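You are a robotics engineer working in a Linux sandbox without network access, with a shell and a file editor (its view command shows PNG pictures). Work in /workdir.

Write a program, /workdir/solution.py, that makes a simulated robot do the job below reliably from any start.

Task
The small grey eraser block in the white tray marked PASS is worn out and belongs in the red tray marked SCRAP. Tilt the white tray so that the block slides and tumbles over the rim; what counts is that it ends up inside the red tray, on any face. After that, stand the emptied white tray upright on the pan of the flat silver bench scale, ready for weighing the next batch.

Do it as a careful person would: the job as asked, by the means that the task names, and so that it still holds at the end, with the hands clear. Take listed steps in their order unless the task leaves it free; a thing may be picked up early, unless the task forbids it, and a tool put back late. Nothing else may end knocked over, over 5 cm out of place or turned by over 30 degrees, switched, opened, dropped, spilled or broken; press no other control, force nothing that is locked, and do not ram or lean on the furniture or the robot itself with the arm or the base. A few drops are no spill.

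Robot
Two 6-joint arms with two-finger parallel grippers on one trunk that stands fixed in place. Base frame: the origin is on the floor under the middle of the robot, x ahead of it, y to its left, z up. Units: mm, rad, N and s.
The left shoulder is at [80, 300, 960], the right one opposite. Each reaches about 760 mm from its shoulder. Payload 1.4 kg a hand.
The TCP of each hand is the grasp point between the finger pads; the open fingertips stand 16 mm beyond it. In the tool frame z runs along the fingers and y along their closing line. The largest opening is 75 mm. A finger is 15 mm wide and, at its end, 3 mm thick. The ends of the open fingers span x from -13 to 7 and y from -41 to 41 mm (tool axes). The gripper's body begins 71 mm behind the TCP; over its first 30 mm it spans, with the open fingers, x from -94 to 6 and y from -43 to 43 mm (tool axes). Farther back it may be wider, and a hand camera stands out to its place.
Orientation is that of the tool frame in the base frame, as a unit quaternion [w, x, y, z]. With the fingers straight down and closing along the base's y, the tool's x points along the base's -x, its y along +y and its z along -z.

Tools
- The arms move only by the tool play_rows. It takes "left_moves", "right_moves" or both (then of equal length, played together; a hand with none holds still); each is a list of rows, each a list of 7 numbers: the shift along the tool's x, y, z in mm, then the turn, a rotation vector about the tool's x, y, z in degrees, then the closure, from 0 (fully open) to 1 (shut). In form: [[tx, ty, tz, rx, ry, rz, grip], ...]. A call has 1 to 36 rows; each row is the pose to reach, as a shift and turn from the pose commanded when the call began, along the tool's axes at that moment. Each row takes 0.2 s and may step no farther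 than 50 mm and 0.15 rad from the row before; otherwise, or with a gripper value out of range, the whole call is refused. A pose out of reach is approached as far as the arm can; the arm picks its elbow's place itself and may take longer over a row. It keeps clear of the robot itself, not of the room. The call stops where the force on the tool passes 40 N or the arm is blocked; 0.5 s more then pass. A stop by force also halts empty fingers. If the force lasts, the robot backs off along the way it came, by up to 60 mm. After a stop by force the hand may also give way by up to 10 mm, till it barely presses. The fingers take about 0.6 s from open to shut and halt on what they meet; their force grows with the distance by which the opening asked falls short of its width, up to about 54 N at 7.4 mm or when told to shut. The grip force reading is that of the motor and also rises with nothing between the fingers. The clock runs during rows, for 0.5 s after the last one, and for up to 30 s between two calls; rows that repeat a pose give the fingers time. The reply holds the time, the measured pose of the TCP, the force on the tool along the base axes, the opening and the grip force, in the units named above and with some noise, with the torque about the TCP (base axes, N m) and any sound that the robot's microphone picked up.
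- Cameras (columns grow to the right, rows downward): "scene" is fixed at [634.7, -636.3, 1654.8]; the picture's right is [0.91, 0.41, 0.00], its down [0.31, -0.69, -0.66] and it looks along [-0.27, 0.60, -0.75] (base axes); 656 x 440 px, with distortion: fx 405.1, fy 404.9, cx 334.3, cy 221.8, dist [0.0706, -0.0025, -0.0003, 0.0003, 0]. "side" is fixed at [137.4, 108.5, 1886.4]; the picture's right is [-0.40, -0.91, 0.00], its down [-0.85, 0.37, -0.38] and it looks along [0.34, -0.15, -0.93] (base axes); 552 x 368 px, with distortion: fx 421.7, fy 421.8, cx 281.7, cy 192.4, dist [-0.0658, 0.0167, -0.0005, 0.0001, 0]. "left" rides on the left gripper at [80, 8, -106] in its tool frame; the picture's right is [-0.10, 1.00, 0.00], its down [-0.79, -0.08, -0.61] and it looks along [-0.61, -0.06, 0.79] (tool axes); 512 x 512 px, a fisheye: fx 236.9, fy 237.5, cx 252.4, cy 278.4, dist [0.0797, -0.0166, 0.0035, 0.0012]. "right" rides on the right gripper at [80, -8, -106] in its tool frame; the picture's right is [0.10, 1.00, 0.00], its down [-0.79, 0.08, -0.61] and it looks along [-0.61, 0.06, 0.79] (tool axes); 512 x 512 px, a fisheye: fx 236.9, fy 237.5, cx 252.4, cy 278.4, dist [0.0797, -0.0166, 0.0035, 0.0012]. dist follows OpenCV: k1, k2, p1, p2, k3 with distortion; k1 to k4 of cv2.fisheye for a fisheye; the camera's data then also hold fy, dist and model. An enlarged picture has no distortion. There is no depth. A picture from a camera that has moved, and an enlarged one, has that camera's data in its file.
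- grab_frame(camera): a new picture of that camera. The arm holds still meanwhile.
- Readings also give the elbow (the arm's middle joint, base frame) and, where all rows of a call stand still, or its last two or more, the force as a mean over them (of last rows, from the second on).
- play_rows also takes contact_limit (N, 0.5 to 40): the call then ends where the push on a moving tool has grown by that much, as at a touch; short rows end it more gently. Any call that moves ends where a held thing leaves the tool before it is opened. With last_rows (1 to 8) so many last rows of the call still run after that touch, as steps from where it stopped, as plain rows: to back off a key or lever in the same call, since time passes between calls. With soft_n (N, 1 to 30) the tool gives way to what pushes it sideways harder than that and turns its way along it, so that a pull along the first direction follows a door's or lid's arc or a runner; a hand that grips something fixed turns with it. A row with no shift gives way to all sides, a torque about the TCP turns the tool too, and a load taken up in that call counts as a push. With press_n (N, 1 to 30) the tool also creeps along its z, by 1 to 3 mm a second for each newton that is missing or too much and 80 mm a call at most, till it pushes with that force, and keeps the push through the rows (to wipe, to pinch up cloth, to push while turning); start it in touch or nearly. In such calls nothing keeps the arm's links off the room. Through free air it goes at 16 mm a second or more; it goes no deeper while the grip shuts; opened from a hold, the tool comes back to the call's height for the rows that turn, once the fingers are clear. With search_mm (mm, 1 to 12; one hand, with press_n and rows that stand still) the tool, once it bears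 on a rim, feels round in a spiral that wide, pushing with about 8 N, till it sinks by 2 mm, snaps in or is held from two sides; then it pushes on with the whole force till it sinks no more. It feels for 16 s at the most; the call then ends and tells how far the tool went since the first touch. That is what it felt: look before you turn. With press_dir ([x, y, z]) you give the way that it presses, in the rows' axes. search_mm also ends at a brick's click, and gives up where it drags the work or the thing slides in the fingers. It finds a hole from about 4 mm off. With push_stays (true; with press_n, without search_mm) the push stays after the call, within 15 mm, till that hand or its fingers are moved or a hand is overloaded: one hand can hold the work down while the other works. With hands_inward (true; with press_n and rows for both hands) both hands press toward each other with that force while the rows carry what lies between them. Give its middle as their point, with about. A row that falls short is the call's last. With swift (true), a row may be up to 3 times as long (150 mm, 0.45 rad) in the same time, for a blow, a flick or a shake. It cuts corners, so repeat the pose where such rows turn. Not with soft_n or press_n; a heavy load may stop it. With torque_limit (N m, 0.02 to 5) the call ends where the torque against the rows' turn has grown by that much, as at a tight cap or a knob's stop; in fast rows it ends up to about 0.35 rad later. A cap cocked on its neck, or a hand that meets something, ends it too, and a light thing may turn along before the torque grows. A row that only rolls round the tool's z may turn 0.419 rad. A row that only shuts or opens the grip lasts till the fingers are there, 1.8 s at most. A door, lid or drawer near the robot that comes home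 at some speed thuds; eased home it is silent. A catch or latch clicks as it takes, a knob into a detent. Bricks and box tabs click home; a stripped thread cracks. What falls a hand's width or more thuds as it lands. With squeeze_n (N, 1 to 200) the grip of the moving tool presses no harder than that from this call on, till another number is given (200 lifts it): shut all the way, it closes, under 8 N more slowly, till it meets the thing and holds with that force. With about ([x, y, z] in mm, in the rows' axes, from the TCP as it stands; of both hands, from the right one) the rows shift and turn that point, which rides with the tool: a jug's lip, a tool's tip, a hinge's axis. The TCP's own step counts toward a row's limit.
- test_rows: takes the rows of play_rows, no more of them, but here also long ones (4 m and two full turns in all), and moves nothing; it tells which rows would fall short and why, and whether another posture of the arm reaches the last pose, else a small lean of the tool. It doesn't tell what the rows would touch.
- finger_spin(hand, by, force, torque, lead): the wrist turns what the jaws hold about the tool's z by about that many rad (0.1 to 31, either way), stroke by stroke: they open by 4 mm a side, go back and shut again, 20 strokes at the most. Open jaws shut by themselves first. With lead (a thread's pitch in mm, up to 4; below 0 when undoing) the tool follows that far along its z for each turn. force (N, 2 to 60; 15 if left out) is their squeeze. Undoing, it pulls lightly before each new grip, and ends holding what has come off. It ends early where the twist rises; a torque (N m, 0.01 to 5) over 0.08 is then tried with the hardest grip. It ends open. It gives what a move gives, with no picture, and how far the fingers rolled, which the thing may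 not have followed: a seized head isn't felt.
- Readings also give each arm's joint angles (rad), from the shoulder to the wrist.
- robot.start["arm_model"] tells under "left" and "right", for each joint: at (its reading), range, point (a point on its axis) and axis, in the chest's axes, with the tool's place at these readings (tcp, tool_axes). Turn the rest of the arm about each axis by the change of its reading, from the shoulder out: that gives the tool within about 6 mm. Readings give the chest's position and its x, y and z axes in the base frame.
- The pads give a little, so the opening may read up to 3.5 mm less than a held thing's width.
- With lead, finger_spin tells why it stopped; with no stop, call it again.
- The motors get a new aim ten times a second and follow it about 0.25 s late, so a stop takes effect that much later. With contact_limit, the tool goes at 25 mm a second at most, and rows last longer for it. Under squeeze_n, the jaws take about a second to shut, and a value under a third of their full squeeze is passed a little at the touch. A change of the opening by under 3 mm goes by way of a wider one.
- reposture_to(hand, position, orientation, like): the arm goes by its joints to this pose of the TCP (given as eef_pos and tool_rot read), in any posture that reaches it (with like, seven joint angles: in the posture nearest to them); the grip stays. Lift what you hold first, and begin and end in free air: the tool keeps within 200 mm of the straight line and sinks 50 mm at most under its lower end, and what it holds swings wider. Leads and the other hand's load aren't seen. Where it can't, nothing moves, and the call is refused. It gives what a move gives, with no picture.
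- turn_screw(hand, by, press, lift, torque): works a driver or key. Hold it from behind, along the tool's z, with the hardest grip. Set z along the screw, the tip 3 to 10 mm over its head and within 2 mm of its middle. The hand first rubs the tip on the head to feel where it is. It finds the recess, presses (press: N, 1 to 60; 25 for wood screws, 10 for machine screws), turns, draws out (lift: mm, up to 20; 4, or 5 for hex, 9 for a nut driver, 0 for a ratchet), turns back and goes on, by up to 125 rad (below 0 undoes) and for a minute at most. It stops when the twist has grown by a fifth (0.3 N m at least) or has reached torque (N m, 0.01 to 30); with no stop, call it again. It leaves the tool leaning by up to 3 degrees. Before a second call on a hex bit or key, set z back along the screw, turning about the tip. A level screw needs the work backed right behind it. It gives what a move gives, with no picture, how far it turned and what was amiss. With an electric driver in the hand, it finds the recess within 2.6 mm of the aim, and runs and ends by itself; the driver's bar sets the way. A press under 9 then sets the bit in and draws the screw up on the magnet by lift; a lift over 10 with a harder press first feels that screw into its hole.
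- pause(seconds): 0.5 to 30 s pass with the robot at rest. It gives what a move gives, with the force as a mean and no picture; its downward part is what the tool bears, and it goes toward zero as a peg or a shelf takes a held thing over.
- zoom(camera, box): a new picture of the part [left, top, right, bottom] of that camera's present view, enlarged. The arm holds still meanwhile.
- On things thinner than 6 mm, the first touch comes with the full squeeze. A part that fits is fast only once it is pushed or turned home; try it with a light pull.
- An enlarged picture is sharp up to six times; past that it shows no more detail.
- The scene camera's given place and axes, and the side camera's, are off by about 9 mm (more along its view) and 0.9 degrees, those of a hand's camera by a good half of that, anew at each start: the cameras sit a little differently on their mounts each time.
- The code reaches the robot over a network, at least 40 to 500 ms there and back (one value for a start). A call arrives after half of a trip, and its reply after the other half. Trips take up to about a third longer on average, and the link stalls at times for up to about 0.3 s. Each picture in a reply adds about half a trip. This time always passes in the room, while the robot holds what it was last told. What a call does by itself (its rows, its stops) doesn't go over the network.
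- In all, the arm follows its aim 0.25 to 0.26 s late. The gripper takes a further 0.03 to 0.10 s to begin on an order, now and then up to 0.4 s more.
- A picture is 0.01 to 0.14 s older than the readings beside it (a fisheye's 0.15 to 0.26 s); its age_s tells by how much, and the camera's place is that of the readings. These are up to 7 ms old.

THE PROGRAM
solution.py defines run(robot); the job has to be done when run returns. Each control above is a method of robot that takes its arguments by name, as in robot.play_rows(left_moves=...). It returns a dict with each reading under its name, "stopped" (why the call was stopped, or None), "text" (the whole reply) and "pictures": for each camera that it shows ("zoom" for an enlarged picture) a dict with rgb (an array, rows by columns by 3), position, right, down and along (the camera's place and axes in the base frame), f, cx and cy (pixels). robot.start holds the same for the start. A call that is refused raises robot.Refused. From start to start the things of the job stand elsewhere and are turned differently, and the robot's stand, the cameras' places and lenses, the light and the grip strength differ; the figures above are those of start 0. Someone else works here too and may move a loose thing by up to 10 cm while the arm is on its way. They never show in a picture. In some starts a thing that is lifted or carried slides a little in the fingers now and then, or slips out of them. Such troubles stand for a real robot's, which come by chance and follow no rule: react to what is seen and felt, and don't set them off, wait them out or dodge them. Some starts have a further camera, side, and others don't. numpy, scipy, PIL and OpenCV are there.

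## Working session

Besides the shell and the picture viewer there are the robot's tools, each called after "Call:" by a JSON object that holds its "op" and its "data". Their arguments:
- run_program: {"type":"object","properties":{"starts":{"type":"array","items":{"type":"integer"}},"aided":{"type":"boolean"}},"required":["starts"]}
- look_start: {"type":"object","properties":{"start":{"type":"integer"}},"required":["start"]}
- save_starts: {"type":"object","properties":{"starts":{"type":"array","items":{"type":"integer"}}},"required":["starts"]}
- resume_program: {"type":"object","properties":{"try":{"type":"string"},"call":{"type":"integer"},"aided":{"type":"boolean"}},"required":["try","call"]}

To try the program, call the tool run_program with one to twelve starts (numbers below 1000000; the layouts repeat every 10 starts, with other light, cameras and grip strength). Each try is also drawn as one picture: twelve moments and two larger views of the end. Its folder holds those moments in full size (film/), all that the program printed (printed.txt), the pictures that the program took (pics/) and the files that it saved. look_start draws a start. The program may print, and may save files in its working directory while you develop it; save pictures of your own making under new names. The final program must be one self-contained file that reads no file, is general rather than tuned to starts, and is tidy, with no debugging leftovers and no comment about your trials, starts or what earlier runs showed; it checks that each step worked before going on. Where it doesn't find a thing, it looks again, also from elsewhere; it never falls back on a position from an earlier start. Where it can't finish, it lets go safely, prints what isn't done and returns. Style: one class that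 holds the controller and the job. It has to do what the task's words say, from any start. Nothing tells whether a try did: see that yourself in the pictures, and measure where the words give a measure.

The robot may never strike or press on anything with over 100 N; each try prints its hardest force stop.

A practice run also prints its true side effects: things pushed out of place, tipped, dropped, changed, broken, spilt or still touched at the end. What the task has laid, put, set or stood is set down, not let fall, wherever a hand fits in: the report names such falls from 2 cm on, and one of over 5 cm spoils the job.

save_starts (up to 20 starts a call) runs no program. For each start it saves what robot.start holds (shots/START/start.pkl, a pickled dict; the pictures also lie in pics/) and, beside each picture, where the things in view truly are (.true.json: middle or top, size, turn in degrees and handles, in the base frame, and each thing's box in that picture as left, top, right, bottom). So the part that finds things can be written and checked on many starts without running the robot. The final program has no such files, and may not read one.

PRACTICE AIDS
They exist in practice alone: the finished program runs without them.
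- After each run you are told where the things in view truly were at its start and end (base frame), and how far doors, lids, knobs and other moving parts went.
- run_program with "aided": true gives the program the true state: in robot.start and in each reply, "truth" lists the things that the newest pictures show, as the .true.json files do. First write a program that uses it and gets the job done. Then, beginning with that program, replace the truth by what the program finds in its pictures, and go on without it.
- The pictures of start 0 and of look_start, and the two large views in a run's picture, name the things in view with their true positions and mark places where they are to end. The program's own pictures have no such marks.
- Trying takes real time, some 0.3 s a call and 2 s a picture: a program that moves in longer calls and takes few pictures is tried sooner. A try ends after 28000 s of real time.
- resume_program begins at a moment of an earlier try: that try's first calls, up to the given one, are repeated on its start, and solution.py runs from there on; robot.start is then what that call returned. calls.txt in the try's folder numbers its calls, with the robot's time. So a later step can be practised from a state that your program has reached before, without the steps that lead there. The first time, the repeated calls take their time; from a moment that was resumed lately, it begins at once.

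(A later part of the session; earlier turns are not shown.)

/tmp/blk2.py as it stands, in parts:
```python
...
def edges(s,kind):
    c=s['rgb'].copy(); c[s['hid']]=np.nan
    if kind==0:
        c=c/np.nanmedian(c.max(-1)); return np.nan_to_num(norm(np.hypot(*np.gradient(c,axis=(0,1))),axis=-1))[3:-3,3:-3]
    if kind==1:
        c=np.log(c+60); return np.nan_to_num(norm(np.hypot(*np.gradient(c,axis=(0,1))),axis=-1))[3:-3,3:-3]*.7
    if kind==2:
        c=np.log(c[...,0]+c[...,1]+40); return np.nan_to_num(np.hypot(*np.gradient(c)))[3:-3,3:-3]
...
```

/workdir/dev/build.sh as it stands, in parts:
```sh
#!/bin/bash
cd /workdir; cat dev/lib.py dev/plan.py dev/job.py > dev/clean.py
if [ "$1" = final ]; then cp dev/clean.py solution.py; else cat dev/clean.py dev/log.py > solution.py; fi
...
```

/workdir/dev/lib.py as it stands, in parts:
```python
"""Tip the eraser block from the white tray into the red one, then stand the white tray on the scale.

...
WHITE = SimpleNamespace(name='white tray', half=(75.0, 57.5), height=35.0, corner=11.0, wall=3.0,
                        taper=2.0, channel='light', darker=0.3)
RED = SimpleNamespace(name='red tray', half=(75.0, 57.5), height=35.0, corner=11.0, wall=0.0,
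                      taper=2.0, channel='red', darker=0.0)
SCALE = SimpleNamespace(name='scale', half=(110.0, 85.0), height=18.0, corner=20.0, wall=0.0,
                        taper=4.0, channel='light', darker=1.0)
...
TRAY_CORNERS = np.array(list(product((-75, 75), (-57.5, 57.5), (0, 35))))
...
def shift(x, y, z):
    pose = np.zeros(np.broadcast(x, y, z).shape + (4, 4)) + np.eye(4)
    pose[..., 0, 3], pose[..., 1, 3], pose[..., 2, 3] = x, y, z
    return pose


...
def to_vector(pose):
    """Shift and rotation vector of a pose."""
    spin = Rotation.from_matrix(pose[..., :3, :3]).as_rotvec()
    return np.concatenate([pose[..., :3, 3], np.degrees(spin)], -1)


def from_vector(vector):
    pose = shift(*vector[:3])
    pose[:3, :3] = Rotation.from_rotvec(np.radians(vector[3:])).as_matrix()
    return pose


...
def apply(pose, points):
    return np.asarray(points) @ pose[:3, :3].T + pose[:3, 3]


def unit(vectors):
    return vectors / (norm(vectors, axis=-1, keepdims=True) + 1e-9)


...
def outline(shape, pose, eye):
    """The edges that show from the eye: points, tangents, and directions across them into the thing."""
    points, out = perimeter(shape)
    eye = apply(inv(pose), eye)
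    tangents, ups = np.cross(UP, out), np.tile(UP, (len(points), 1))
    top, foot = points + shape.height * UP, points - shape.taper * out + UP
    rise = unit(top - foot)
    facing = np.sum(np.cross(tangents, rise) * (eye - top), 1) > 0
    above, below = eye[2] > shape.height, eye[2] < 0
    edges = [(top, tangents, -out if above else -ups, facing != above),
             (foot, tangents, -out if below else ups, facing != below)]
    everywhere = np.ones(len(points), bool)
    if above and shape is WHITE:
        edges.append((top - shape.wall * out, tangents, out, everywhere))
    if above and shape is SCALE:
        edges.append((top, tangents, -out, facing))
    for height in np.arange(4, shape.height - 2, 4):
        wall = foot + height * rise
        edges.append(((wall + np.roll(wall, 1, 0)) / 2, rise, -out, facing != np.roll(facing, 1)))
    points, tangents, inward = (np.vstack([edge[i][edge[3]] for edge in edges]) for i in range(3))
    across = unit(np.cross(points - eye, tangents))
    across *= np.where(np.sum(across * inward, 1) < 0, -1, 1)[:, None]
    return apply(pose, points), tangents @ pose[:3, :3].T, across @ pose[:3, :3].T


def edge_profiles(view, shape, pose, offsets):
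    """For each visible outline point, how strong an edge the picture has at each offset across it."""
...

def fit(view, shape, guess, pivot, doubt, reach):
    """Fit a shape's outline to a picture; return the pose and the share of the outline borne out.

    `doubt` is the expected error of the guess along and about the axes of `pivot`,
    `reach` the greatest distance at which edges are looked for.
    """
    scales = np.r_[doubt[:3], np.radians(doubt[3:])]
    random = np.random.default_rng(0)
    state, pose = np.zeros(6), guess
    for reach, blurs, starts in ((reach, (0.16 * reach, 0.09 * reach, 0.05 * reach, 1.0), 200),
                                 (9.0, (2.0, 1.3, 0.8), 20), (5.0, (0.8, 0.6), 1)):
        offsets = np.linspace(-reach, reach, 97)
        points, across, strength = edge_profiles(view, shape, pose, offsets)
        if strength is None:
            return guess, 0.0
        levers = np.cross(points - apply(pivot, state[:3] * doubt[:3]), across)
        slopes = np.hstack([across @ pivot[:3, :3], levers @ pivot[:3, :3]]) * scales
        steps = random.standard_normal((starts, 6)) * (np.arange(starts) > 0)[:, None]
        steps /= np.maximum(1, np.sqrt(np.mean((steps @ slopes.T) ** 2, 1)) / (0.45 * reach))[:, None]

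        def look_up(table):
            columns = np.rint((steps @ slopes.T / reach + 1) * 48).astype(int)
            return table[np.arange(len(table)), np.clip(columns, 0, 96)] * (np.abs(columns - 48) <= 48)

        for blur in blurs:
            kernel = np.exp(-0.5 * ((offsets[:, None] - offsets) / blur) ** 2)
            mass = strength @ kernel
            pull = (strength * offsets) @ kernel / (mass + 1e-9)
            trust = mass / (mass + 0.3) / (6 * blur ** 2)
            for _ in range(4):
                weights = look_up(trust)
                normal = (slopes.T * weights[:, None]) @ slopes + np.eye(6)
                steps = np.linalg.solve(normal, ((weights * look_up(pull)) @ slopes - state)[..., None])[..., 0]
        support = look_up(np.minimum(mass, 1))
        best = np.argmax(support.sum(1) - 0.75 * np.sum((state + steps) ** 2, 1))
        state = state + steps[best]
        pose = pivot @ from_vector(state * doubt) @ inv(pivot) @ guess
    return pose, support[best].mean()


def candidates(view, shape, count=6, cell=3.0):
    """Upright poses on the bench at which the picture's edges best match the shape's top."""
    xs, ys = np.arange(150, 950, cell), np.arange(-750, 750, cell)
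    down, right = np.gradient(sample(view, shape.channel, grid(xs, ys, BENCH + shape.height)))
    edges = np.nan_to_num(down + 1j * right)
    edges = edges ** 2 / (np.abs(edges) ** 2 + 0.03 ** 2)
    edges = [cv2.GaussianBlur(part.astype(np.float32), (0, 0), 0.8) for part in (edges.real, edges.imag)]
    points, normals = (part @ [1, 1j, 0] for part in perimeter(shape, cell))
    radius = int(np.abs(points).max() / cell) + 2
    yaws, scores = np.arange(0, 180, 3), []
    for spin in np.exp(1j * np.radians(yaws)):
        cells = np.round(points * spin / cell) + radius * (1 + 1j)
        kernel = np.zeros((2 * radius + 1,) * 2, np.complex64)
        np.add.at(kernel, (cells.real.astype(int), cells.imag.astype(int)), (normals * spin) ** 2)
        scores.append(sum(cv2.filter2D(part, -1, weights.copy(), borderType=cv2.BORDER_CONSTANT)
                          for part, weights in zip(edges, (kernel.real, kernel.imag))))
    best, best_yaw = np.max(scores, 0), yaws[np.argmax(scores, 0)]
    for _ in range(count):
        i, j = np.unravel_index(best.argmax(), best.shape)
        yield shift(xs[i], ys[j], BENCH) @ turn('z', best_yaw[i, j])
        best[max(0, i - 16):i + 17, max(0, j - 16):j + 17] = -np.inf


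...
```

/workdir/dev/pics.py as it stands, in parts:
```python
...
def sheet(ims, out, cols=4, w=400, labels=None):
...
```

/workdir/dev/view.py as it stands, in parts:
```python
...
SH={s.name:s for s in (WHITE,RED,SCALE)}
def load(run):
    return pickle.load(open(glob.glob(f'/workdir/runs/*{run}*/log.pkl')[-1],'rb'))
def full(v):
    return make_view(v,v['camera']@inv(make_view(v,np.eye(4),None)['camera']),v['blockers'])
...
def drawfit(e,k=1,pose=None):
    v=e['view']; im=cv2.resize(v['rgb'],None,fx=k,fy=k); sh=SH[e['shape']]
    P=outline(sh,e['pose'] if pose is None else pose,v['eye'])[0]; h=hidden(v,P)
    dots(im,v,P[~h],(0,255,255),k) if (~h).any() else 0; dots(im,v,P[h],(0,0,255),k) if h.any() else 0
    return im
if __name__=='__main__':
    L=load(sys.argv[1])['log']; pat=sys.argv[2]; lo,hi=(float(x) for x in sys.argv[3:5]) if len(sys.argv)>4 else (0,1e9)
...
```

View /tmp/a.png

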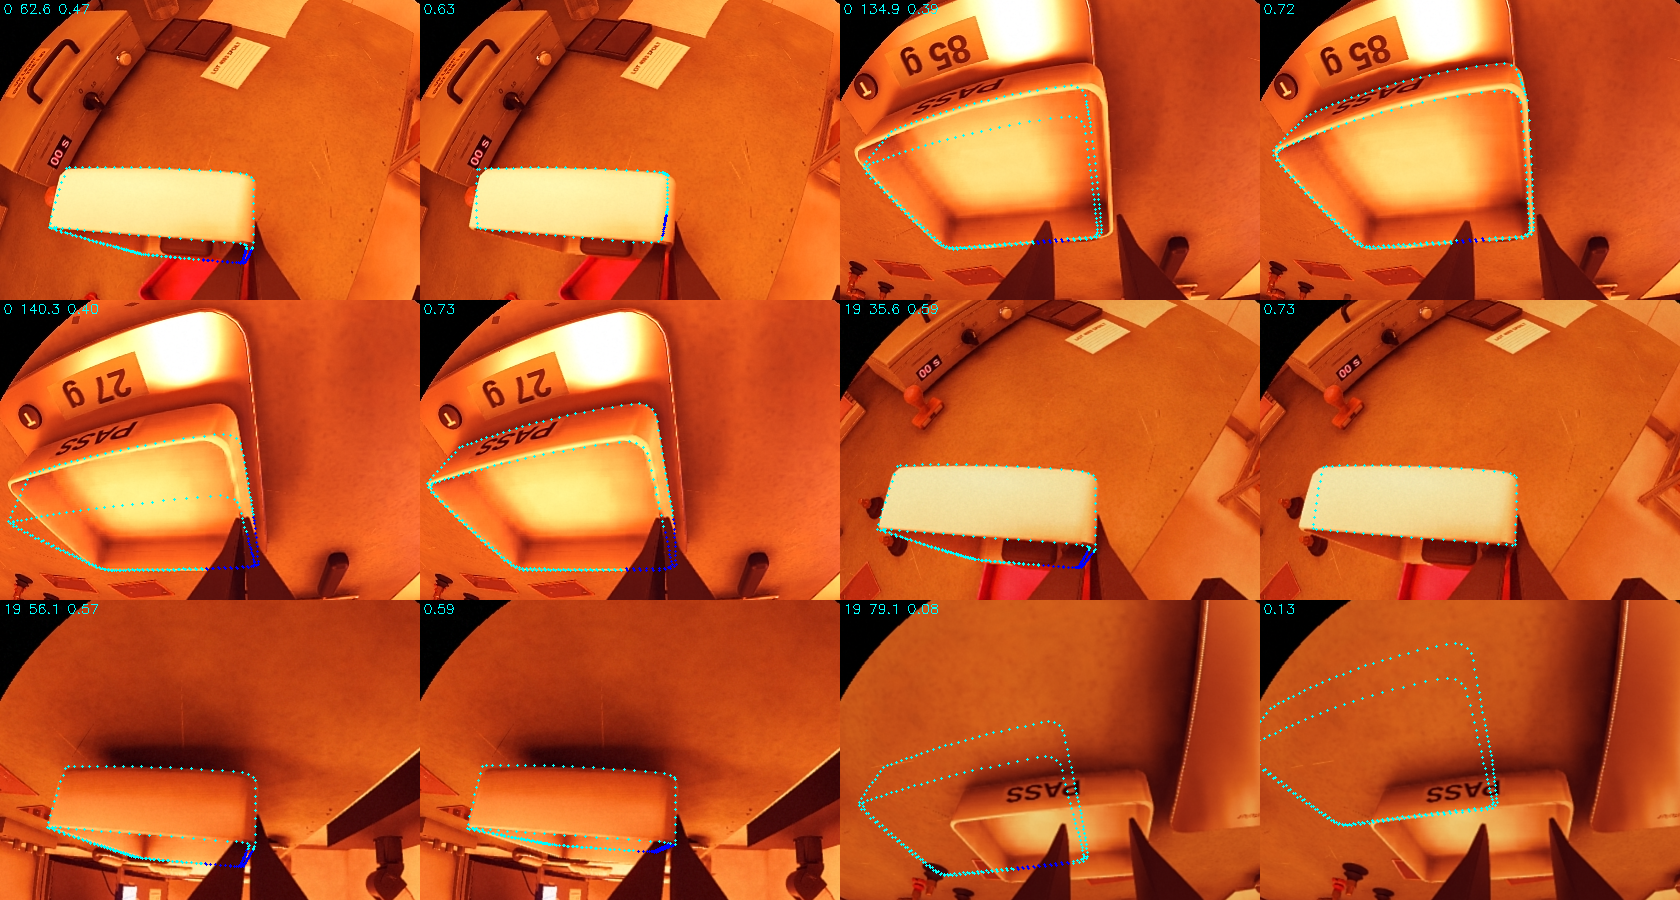

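```bash
cd /workdir && cp dev/lib.py /tmp/lib_old.py && python3 - <<'EOF'
s=open('dev/lib.py').read()
a=s.index('def fit(view'); b=s.index('def candidates(')
new='''def fit(view, shape, guess, pivot, doubt, reach):
    """Fit a shape's outline to a picture; return the pose and the share of the outline borne out.

    `doubt` is the expected error of the guess along and about the axes of `pivot`,
    `reach` the greatest distance at which edges are looked for.
    """
    random = np.random.default_rng(0)

    def pose_at(state):
        return pivot @ from_vector(state * doubt) @ inv(pivot) @ guess

    def align(state, reach, blurs, starts):
        """The distinct best matches near a state, as (score, support, state)."""
        offsets = np.linspace(-reach, reach, 97)
        points, across, strength = edge_profiles(view, shape, pose_at(state), offsets)
        if strength is None:
            return [(-np.inf, 0.0, state)]
        levers = np.cross(points - apply(pivot, state[:3] * doubt[:3]), across) * np.radians(1)
        slopes = np.hstack([across @ pivot[:3, :3], levers @ pivot[:3, :3]]) * doubt
        steps = 1.5 * random.standard_normal((starts, 6)) * (np.arange(starts) > 0)[:, None]
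        steps /= np.maximum(1, np.sqrt(np.mean((steps @ slopes.T) ** 2, 1)) / (0.5 * reach))[:, None]

        def look_up(table):
            columns = np.rint((steps @ slopes.T / reach + 1) * 48).astype(int)
            return table[np.arange(len(table)), np.clip(columns, 0, 96)] * (np.abs(columns - 48) <= 48)

        for blur in blurs:
            kernel = np.exp(-0.5 * ((offsets[:, None] - offsets) / blur) ** 2)
            mass = strength @ kernel
            pull = (strength * offsets) @ kernel / (mass + 1e-9)
            trust = mass / (mass + 0.3) / (6 * blur ** 2)
            for _ in range(4):
                weights = look_up(trust)
                normal = (slopes.T * weights[:, None]) @ slopes + np.eye(6)
                steps = np.linalg.solve(normal, ((weights * look_up(pull)) @ slopes - state)[..., None])[..., 0]
        support = look_up(np.minimum(mass, 1))
        scores = support.sum(1) - 0.75 * np.sum((state + steps) ** 2, 1)
        matches, open_starts = [], np.ones(starts, bool)
        while open_starts.any() and len(matches) < 8:
            best = np.argmax(np.where(open_starts, scores, -np.inf))
            matches.append((scores[best], support[best].mean(), state + steps[best]))
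            open_starts &= np.mean(((steps - steps[best]) @ slopes.T) ** 2, 1) > (0.12 * reach) ** 2
        return matches

    rough = align(np.zeros(6), reach, (0.12 * reach, 0.08 * reach, 0.05 * reach, 0.03 * reach + 0.5), 300)
    fine = []
    for state in [np.zeros(6)] + [match[2] for match in rough]:
        state = align(state, 9.0, (2.0, 1.3, 0.8), 20)[0][2]
        fine += align(state, 5.0, (0.8, 0.6), 1)
    _, support, state = max(fine, key=lambda match: match[0])
    return pose_at(state), support


'''
open('dev/lib.py','w').write(s[:a]+new+s[b:])
EOF
cat > /tmp/v6.py <<'EOF'
exec(open('/workdir/dev/view.py').read().split("if __name__")[0])
old=fit
exec(open('/workdir/dev/lib.py').read()); SH={s.name:s for s in (WHITE,RED,SCALE)}
import time
rng=np.random.default_rng(1); ims=[];lab=[]
def dist(a,b): return norm(apply(a,TRAY_CORNERS)-apply(b,TRAY_CORNERS),axis=1).max()
tot=[]
for run in ('010_start0','010_start19','010_start23','010_start26','010_start35'):
    L=load(run)['log']; out=[]
    E=[e for e in L if e['kind']=='fit' and e['shape']=='white tray' and not e['where'].startswith('find')]
    for e in E[:22 if run!='010_start35' else 14]:
        v=full(e['view']); t=time.time()
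        b=fit(v,WHITE,e['guess'],e['pivot'],e['doubt'],e['reach']); d=dist(b[0],e['pose']); dt=time.time()-t
        out.append(f"{e['where'][0]}{e['support']:.2f}"+(f">{b[1]:.2f}({d:.0f})" if d>3 else ''))
        if d>4 and len(ims)<12 and e['support']>.3: ims+= [drawfit(e),drawfit(e,pose=b[0])]; lab+=[f"{run[9:]} {e['t']} {e['support']:.2f}",f"{b[1]:.2f}"]
        if e['reach']>40 and b[1]>.5:
            ok=[]
            for r in (30,45,60):
                n=0
                for a in range(0,360,60):
                    g=shift(r*np.cos(np.radians(a)),r*np.sin(np.radians(a)),rng.normal()*6)@b[0]@from_vector(np.r_[0,0,0,rng.normal(size=3)*2.5])
                    n+=dist(fit(v,WHITE,g,e['pivot'],np.repeat((18,3.5),3),62)[0],b[0])<5
                ok.append(n)
            tot.append(ok)
    print(run,' '.join(out),round(dt,2))
print(np.array(tot).T)
sheet([cv2.resize(i[40:340,:420],None,fx=1,fy=1) for i in ims],'/tmp/a.png',cols=4,w=420,labels=lab)
EOF
time python3 /tmp/v6.py
```

```text
010_start0 s0.71 s0.58 c0.60 s0.73 s0.59 c0.60 c0.59 c0.47>0.61(3) c0.58 s0.67 s0.73 c0.60 c0.57 c0.59 s0.68 s0.39>0.46(14) c0.40>0.73(24) c0.69 c0.70 s0.65 s0.64 s0.65 0.18
010_start19 s0.67 s0.52 c0.60 c0.57 c0.59 c0.57 s0.66 s0.08>0.07(10) s0.67 s0.54 c0.61 c0.56 c0.58 0.15
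010_start23 s0.53 s0.47 c0.52 c0.54 c0.54 c0.49 s0.67 s0.59 c0.56 c0.48 c0.50 0.15
010_start26 s0.59 s0.45 c0.67>0.58(28) c0.47 c0.39>0.52(7) c0.52 s0.52 s0.49 c0.63 c0.58 c0.57 0.14
010_start35 s0.66 s0.46 c0.50 c0.54 c0.54 c0.50 s0.58 s0.17 s0.39>0.62(43) s0.37 s0.41>0.62(43) s0.39 s0.39>0.61(45) s0.36 0.18
[[6 6 6 6 6 6 6 6 6 2 6 5 6 6 6 6 6 6]
 [6 6 6 6 6 6 5 6 6 2 6 6 6 6 6 6 6 6]
 [5 2 5 5 5 4 0 3 4 1 4 2 4 3 2 3 5 3]]
real	1m10.555s
user	2m17.555s
sys	0m0.265s
```

```bash
cd /workdir && cat > /tmp/v7.py <<'EOF'
exec(open('/workdir/dev/view.py').read().split("if __name__")[0])
exec(open('/workdir/dev/lib.py').read()); SH={s.name:s for s in (WHITE,RED,SCALE)}
rng=np.random.default_rng(1); ims=[];lab=[]
for run,k in (('010_start0',15),('010_start23',0),('010_start26',2)):
    L=load(run)['log']
    e=[e for e in L if e['kind']=='fit' and e['shape']=='white tray' and not e['where'].startswith('find')][k]
    v=full(e['view'])
    b=fit(v,WHITE,e['guess'],e['pivot'],e['doubt'],e['reach'])
    R=[fit(v,WHITE,e['pivot']@from_vector(rng.standard_normal(6)*e['doubt'])@inv(e['pivot'])@e['guess'],e['pivot'],e['doubt'],e['reach']) for i in range(8)]
    c=max(R,key=lambda r:r[1])
    for p,s in ((e['guess'],0),b,c):
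        st=to_vector(inv(e['pivot'])@p@inv(e['guess'])@e['pivot'])/e['doubt']
        ims.append(cv2.resize(drawfit(e,k=2,pose=p)[140:660,0:700],None,fx=1,fy=1)); lab.append(f"{s:.2f} {st} n={len(outline(WHITE,p,v['eye'])[0])}")
sheet(ims,'/tmp/a.png',cols=3,w=620,labels=lab)
EOF
python3 /tmp/v7.py
```

```text
(no output)
```

View /tmp/a.png

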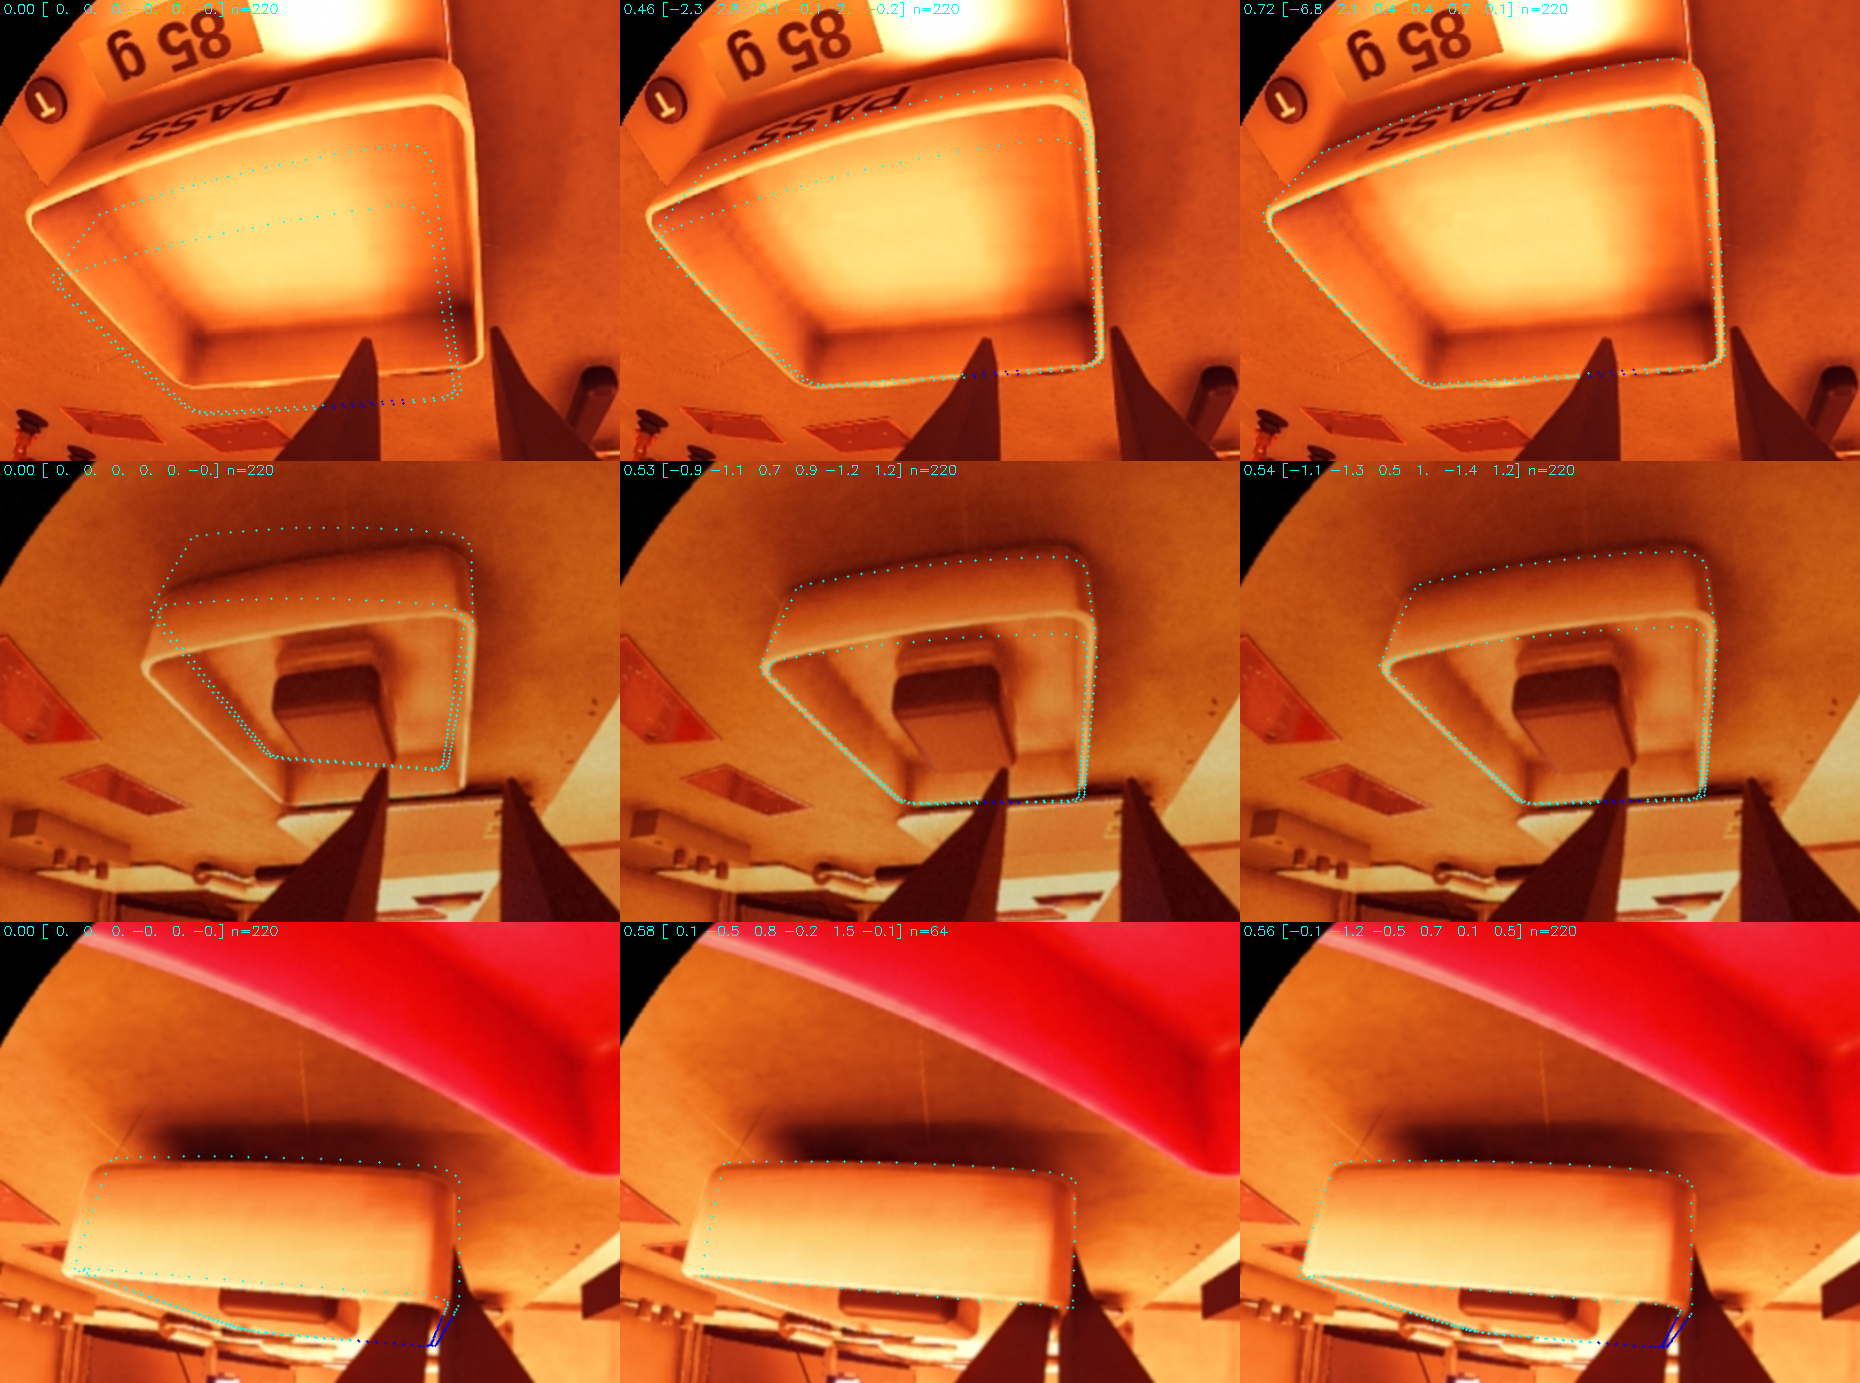

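```bash
cd /workdir && python3 - <<'EOF'
s=open('dev/lib.py').read()
s=s.replace('''    everywhere = np.ones(len(points), bool)
    if above and shape is WHITE:
        edges.append((top - shape.wall * out, tangents, out, everywhere))
    if above and shape is SCALE:
        edges.append((top, tangents, -out, facing))
''','''    if above and shape is WHITE:
        edges.append((top - shape.wall * out, tangents, out, np.ones(len(points), bool)))
    if above and shape is not RED:
        edges.append((top, tangents, -out, facing))
''')
s=s.replace('''def fit(view, shape, guess, pivot''','''def apparent_shares(points, across, eye):
    """Weights that count an edge in the picture once, however many outline points fall on it."""
    rays, distances = unit(points - eye), norm(points - eye, axis=1)
    overlap = np.exp((rays @ rays.T - 1) * (distances[:, None] / 2.0) ** 2)
    return 1 / np.sum(overlap * (across @ across.T > 0), 1)


def fit(view, shape, guess, pivot''')
s=s.replace('''        levers = np.cross(points - apply(pivot, state[:3] * doubt[:3]), across) * np.radians(1)
''','''        shares = apparent_shares(points, across, view['eye'])
        levers = np.cross(points - apply(pivot, state[:3] * doubt[:3]), across) * np.radians(1)
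''')
s=s.replace("trust = mass / (mass + 0.3) / (6 * blur ** 2)","trust = shares[:, None] * mass / (mass + 0.3) / (4 * blur ** 2)")
s=s.replace('''        support = look_up(np.minimum(mass, 1))
        scores = support.sum(1) - 0.75 * np.sum((state + steps) ** 2, 1)''','''        support = look_up(np.minimum(mass, 1)) @ shares
        scores = support - 0.6 * np.sum((state + steps) ** 2, 1)''')
s=s.replace("matches.append((scores[best], support[best].mean(), state + steps[best]))","matches.append((scores[best], support[best] / shares.sum(), state + steps[best]))")
open('dev/lib.py','w').write(s)
s=open('/tmp/v6.py').read()
s=s.replace("b=fit(v,WHITE,e['guess'],e['pivot'],e['doubt'],e['reach'])","b=fit(v,WHITE,e['guess'],e['pivot'],*((e['doubt'],e['reach']) if e['where'][0]=='c' else (np.repeat((18,3.5),3),62)))")
s=s.replace('''f"{e['where'][0]}{e['support']:.2f}"+(f">{b[1]:.2f}({d:.0f})" if d>3 else '')''','''f"{e['where'][0]}{b[1]:.2f}"+(f"({d:.0f})" if d>3 else '')''')
s=s.replace("if e['reach']>40 and b[1]>.5","if e['where'][0]=='s' and b[1]>.45").replace("range(0,360,60)","range(0,360,90)")
open('/tmp/v6.py','w').write(s)
EOF
export OMP_NUM_THREADS=1; time python3 /tmp/v6.py
```

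```text
010_start0 s0.72 s0.59 c0.57 s0.73 s0.60 c0.57 c0.57 c0.54(3) c0.55 s0.69 s0.74 c0.63 c0.60 c0.63 s0.71 s0.76(20) c0.72(24) c0.69 c0.70 s0.68 s0.71 s0.69 0.21
010_start19 s0.68 s0.52(6) c0.57 c0.53 c0.54 c0.53 s0.71 s0.57(71) s0.70 s0.62 c0.65 c0.60 c0.61 0.17
010_start23 s0.68(8) s0.57(4) c0.52 c0.49 c0.51 c0.50 s0.69 s0.66 c0.61 c0.53 c0.53 0.18
010_start26 s0.58 s0.44 c0.52(5) c0.44 c0.45(7) c0.47 s0.57 s0.60 c0.62 c0.56(7) c0.56(7) 0.15
010_start35 s0.68 s0.48(7) c0.50 c0.48 c0.47 c0.48 s0.61 s0.36(65) s0.67(42) s0.64(46) s0.65(43) s0.62(47) s0.66(45) s0.62(47) 0.18
[[4 4 4 3 4 4 4 4 4 4 4 3 2 4 3 4 4 4 4 4 4 4 4 4 4 2 4 4 4 4 4 4 4]
 [4 4 3 1 4 4 4 4 4 4 4 3 2 4 1 4 4 4 3 4 4 4 3 4 4 2 4 4 3 4 4 4 4]
 [3 0 1 1 2 2 4 1 3 1 2 1 1 1 2 3 2 2 1 3 3 2 3 0 1 0 2 3 1 3 1 3 2]]
real	1m37.028s
user	1m34.461s
sys	0m0.267s
```

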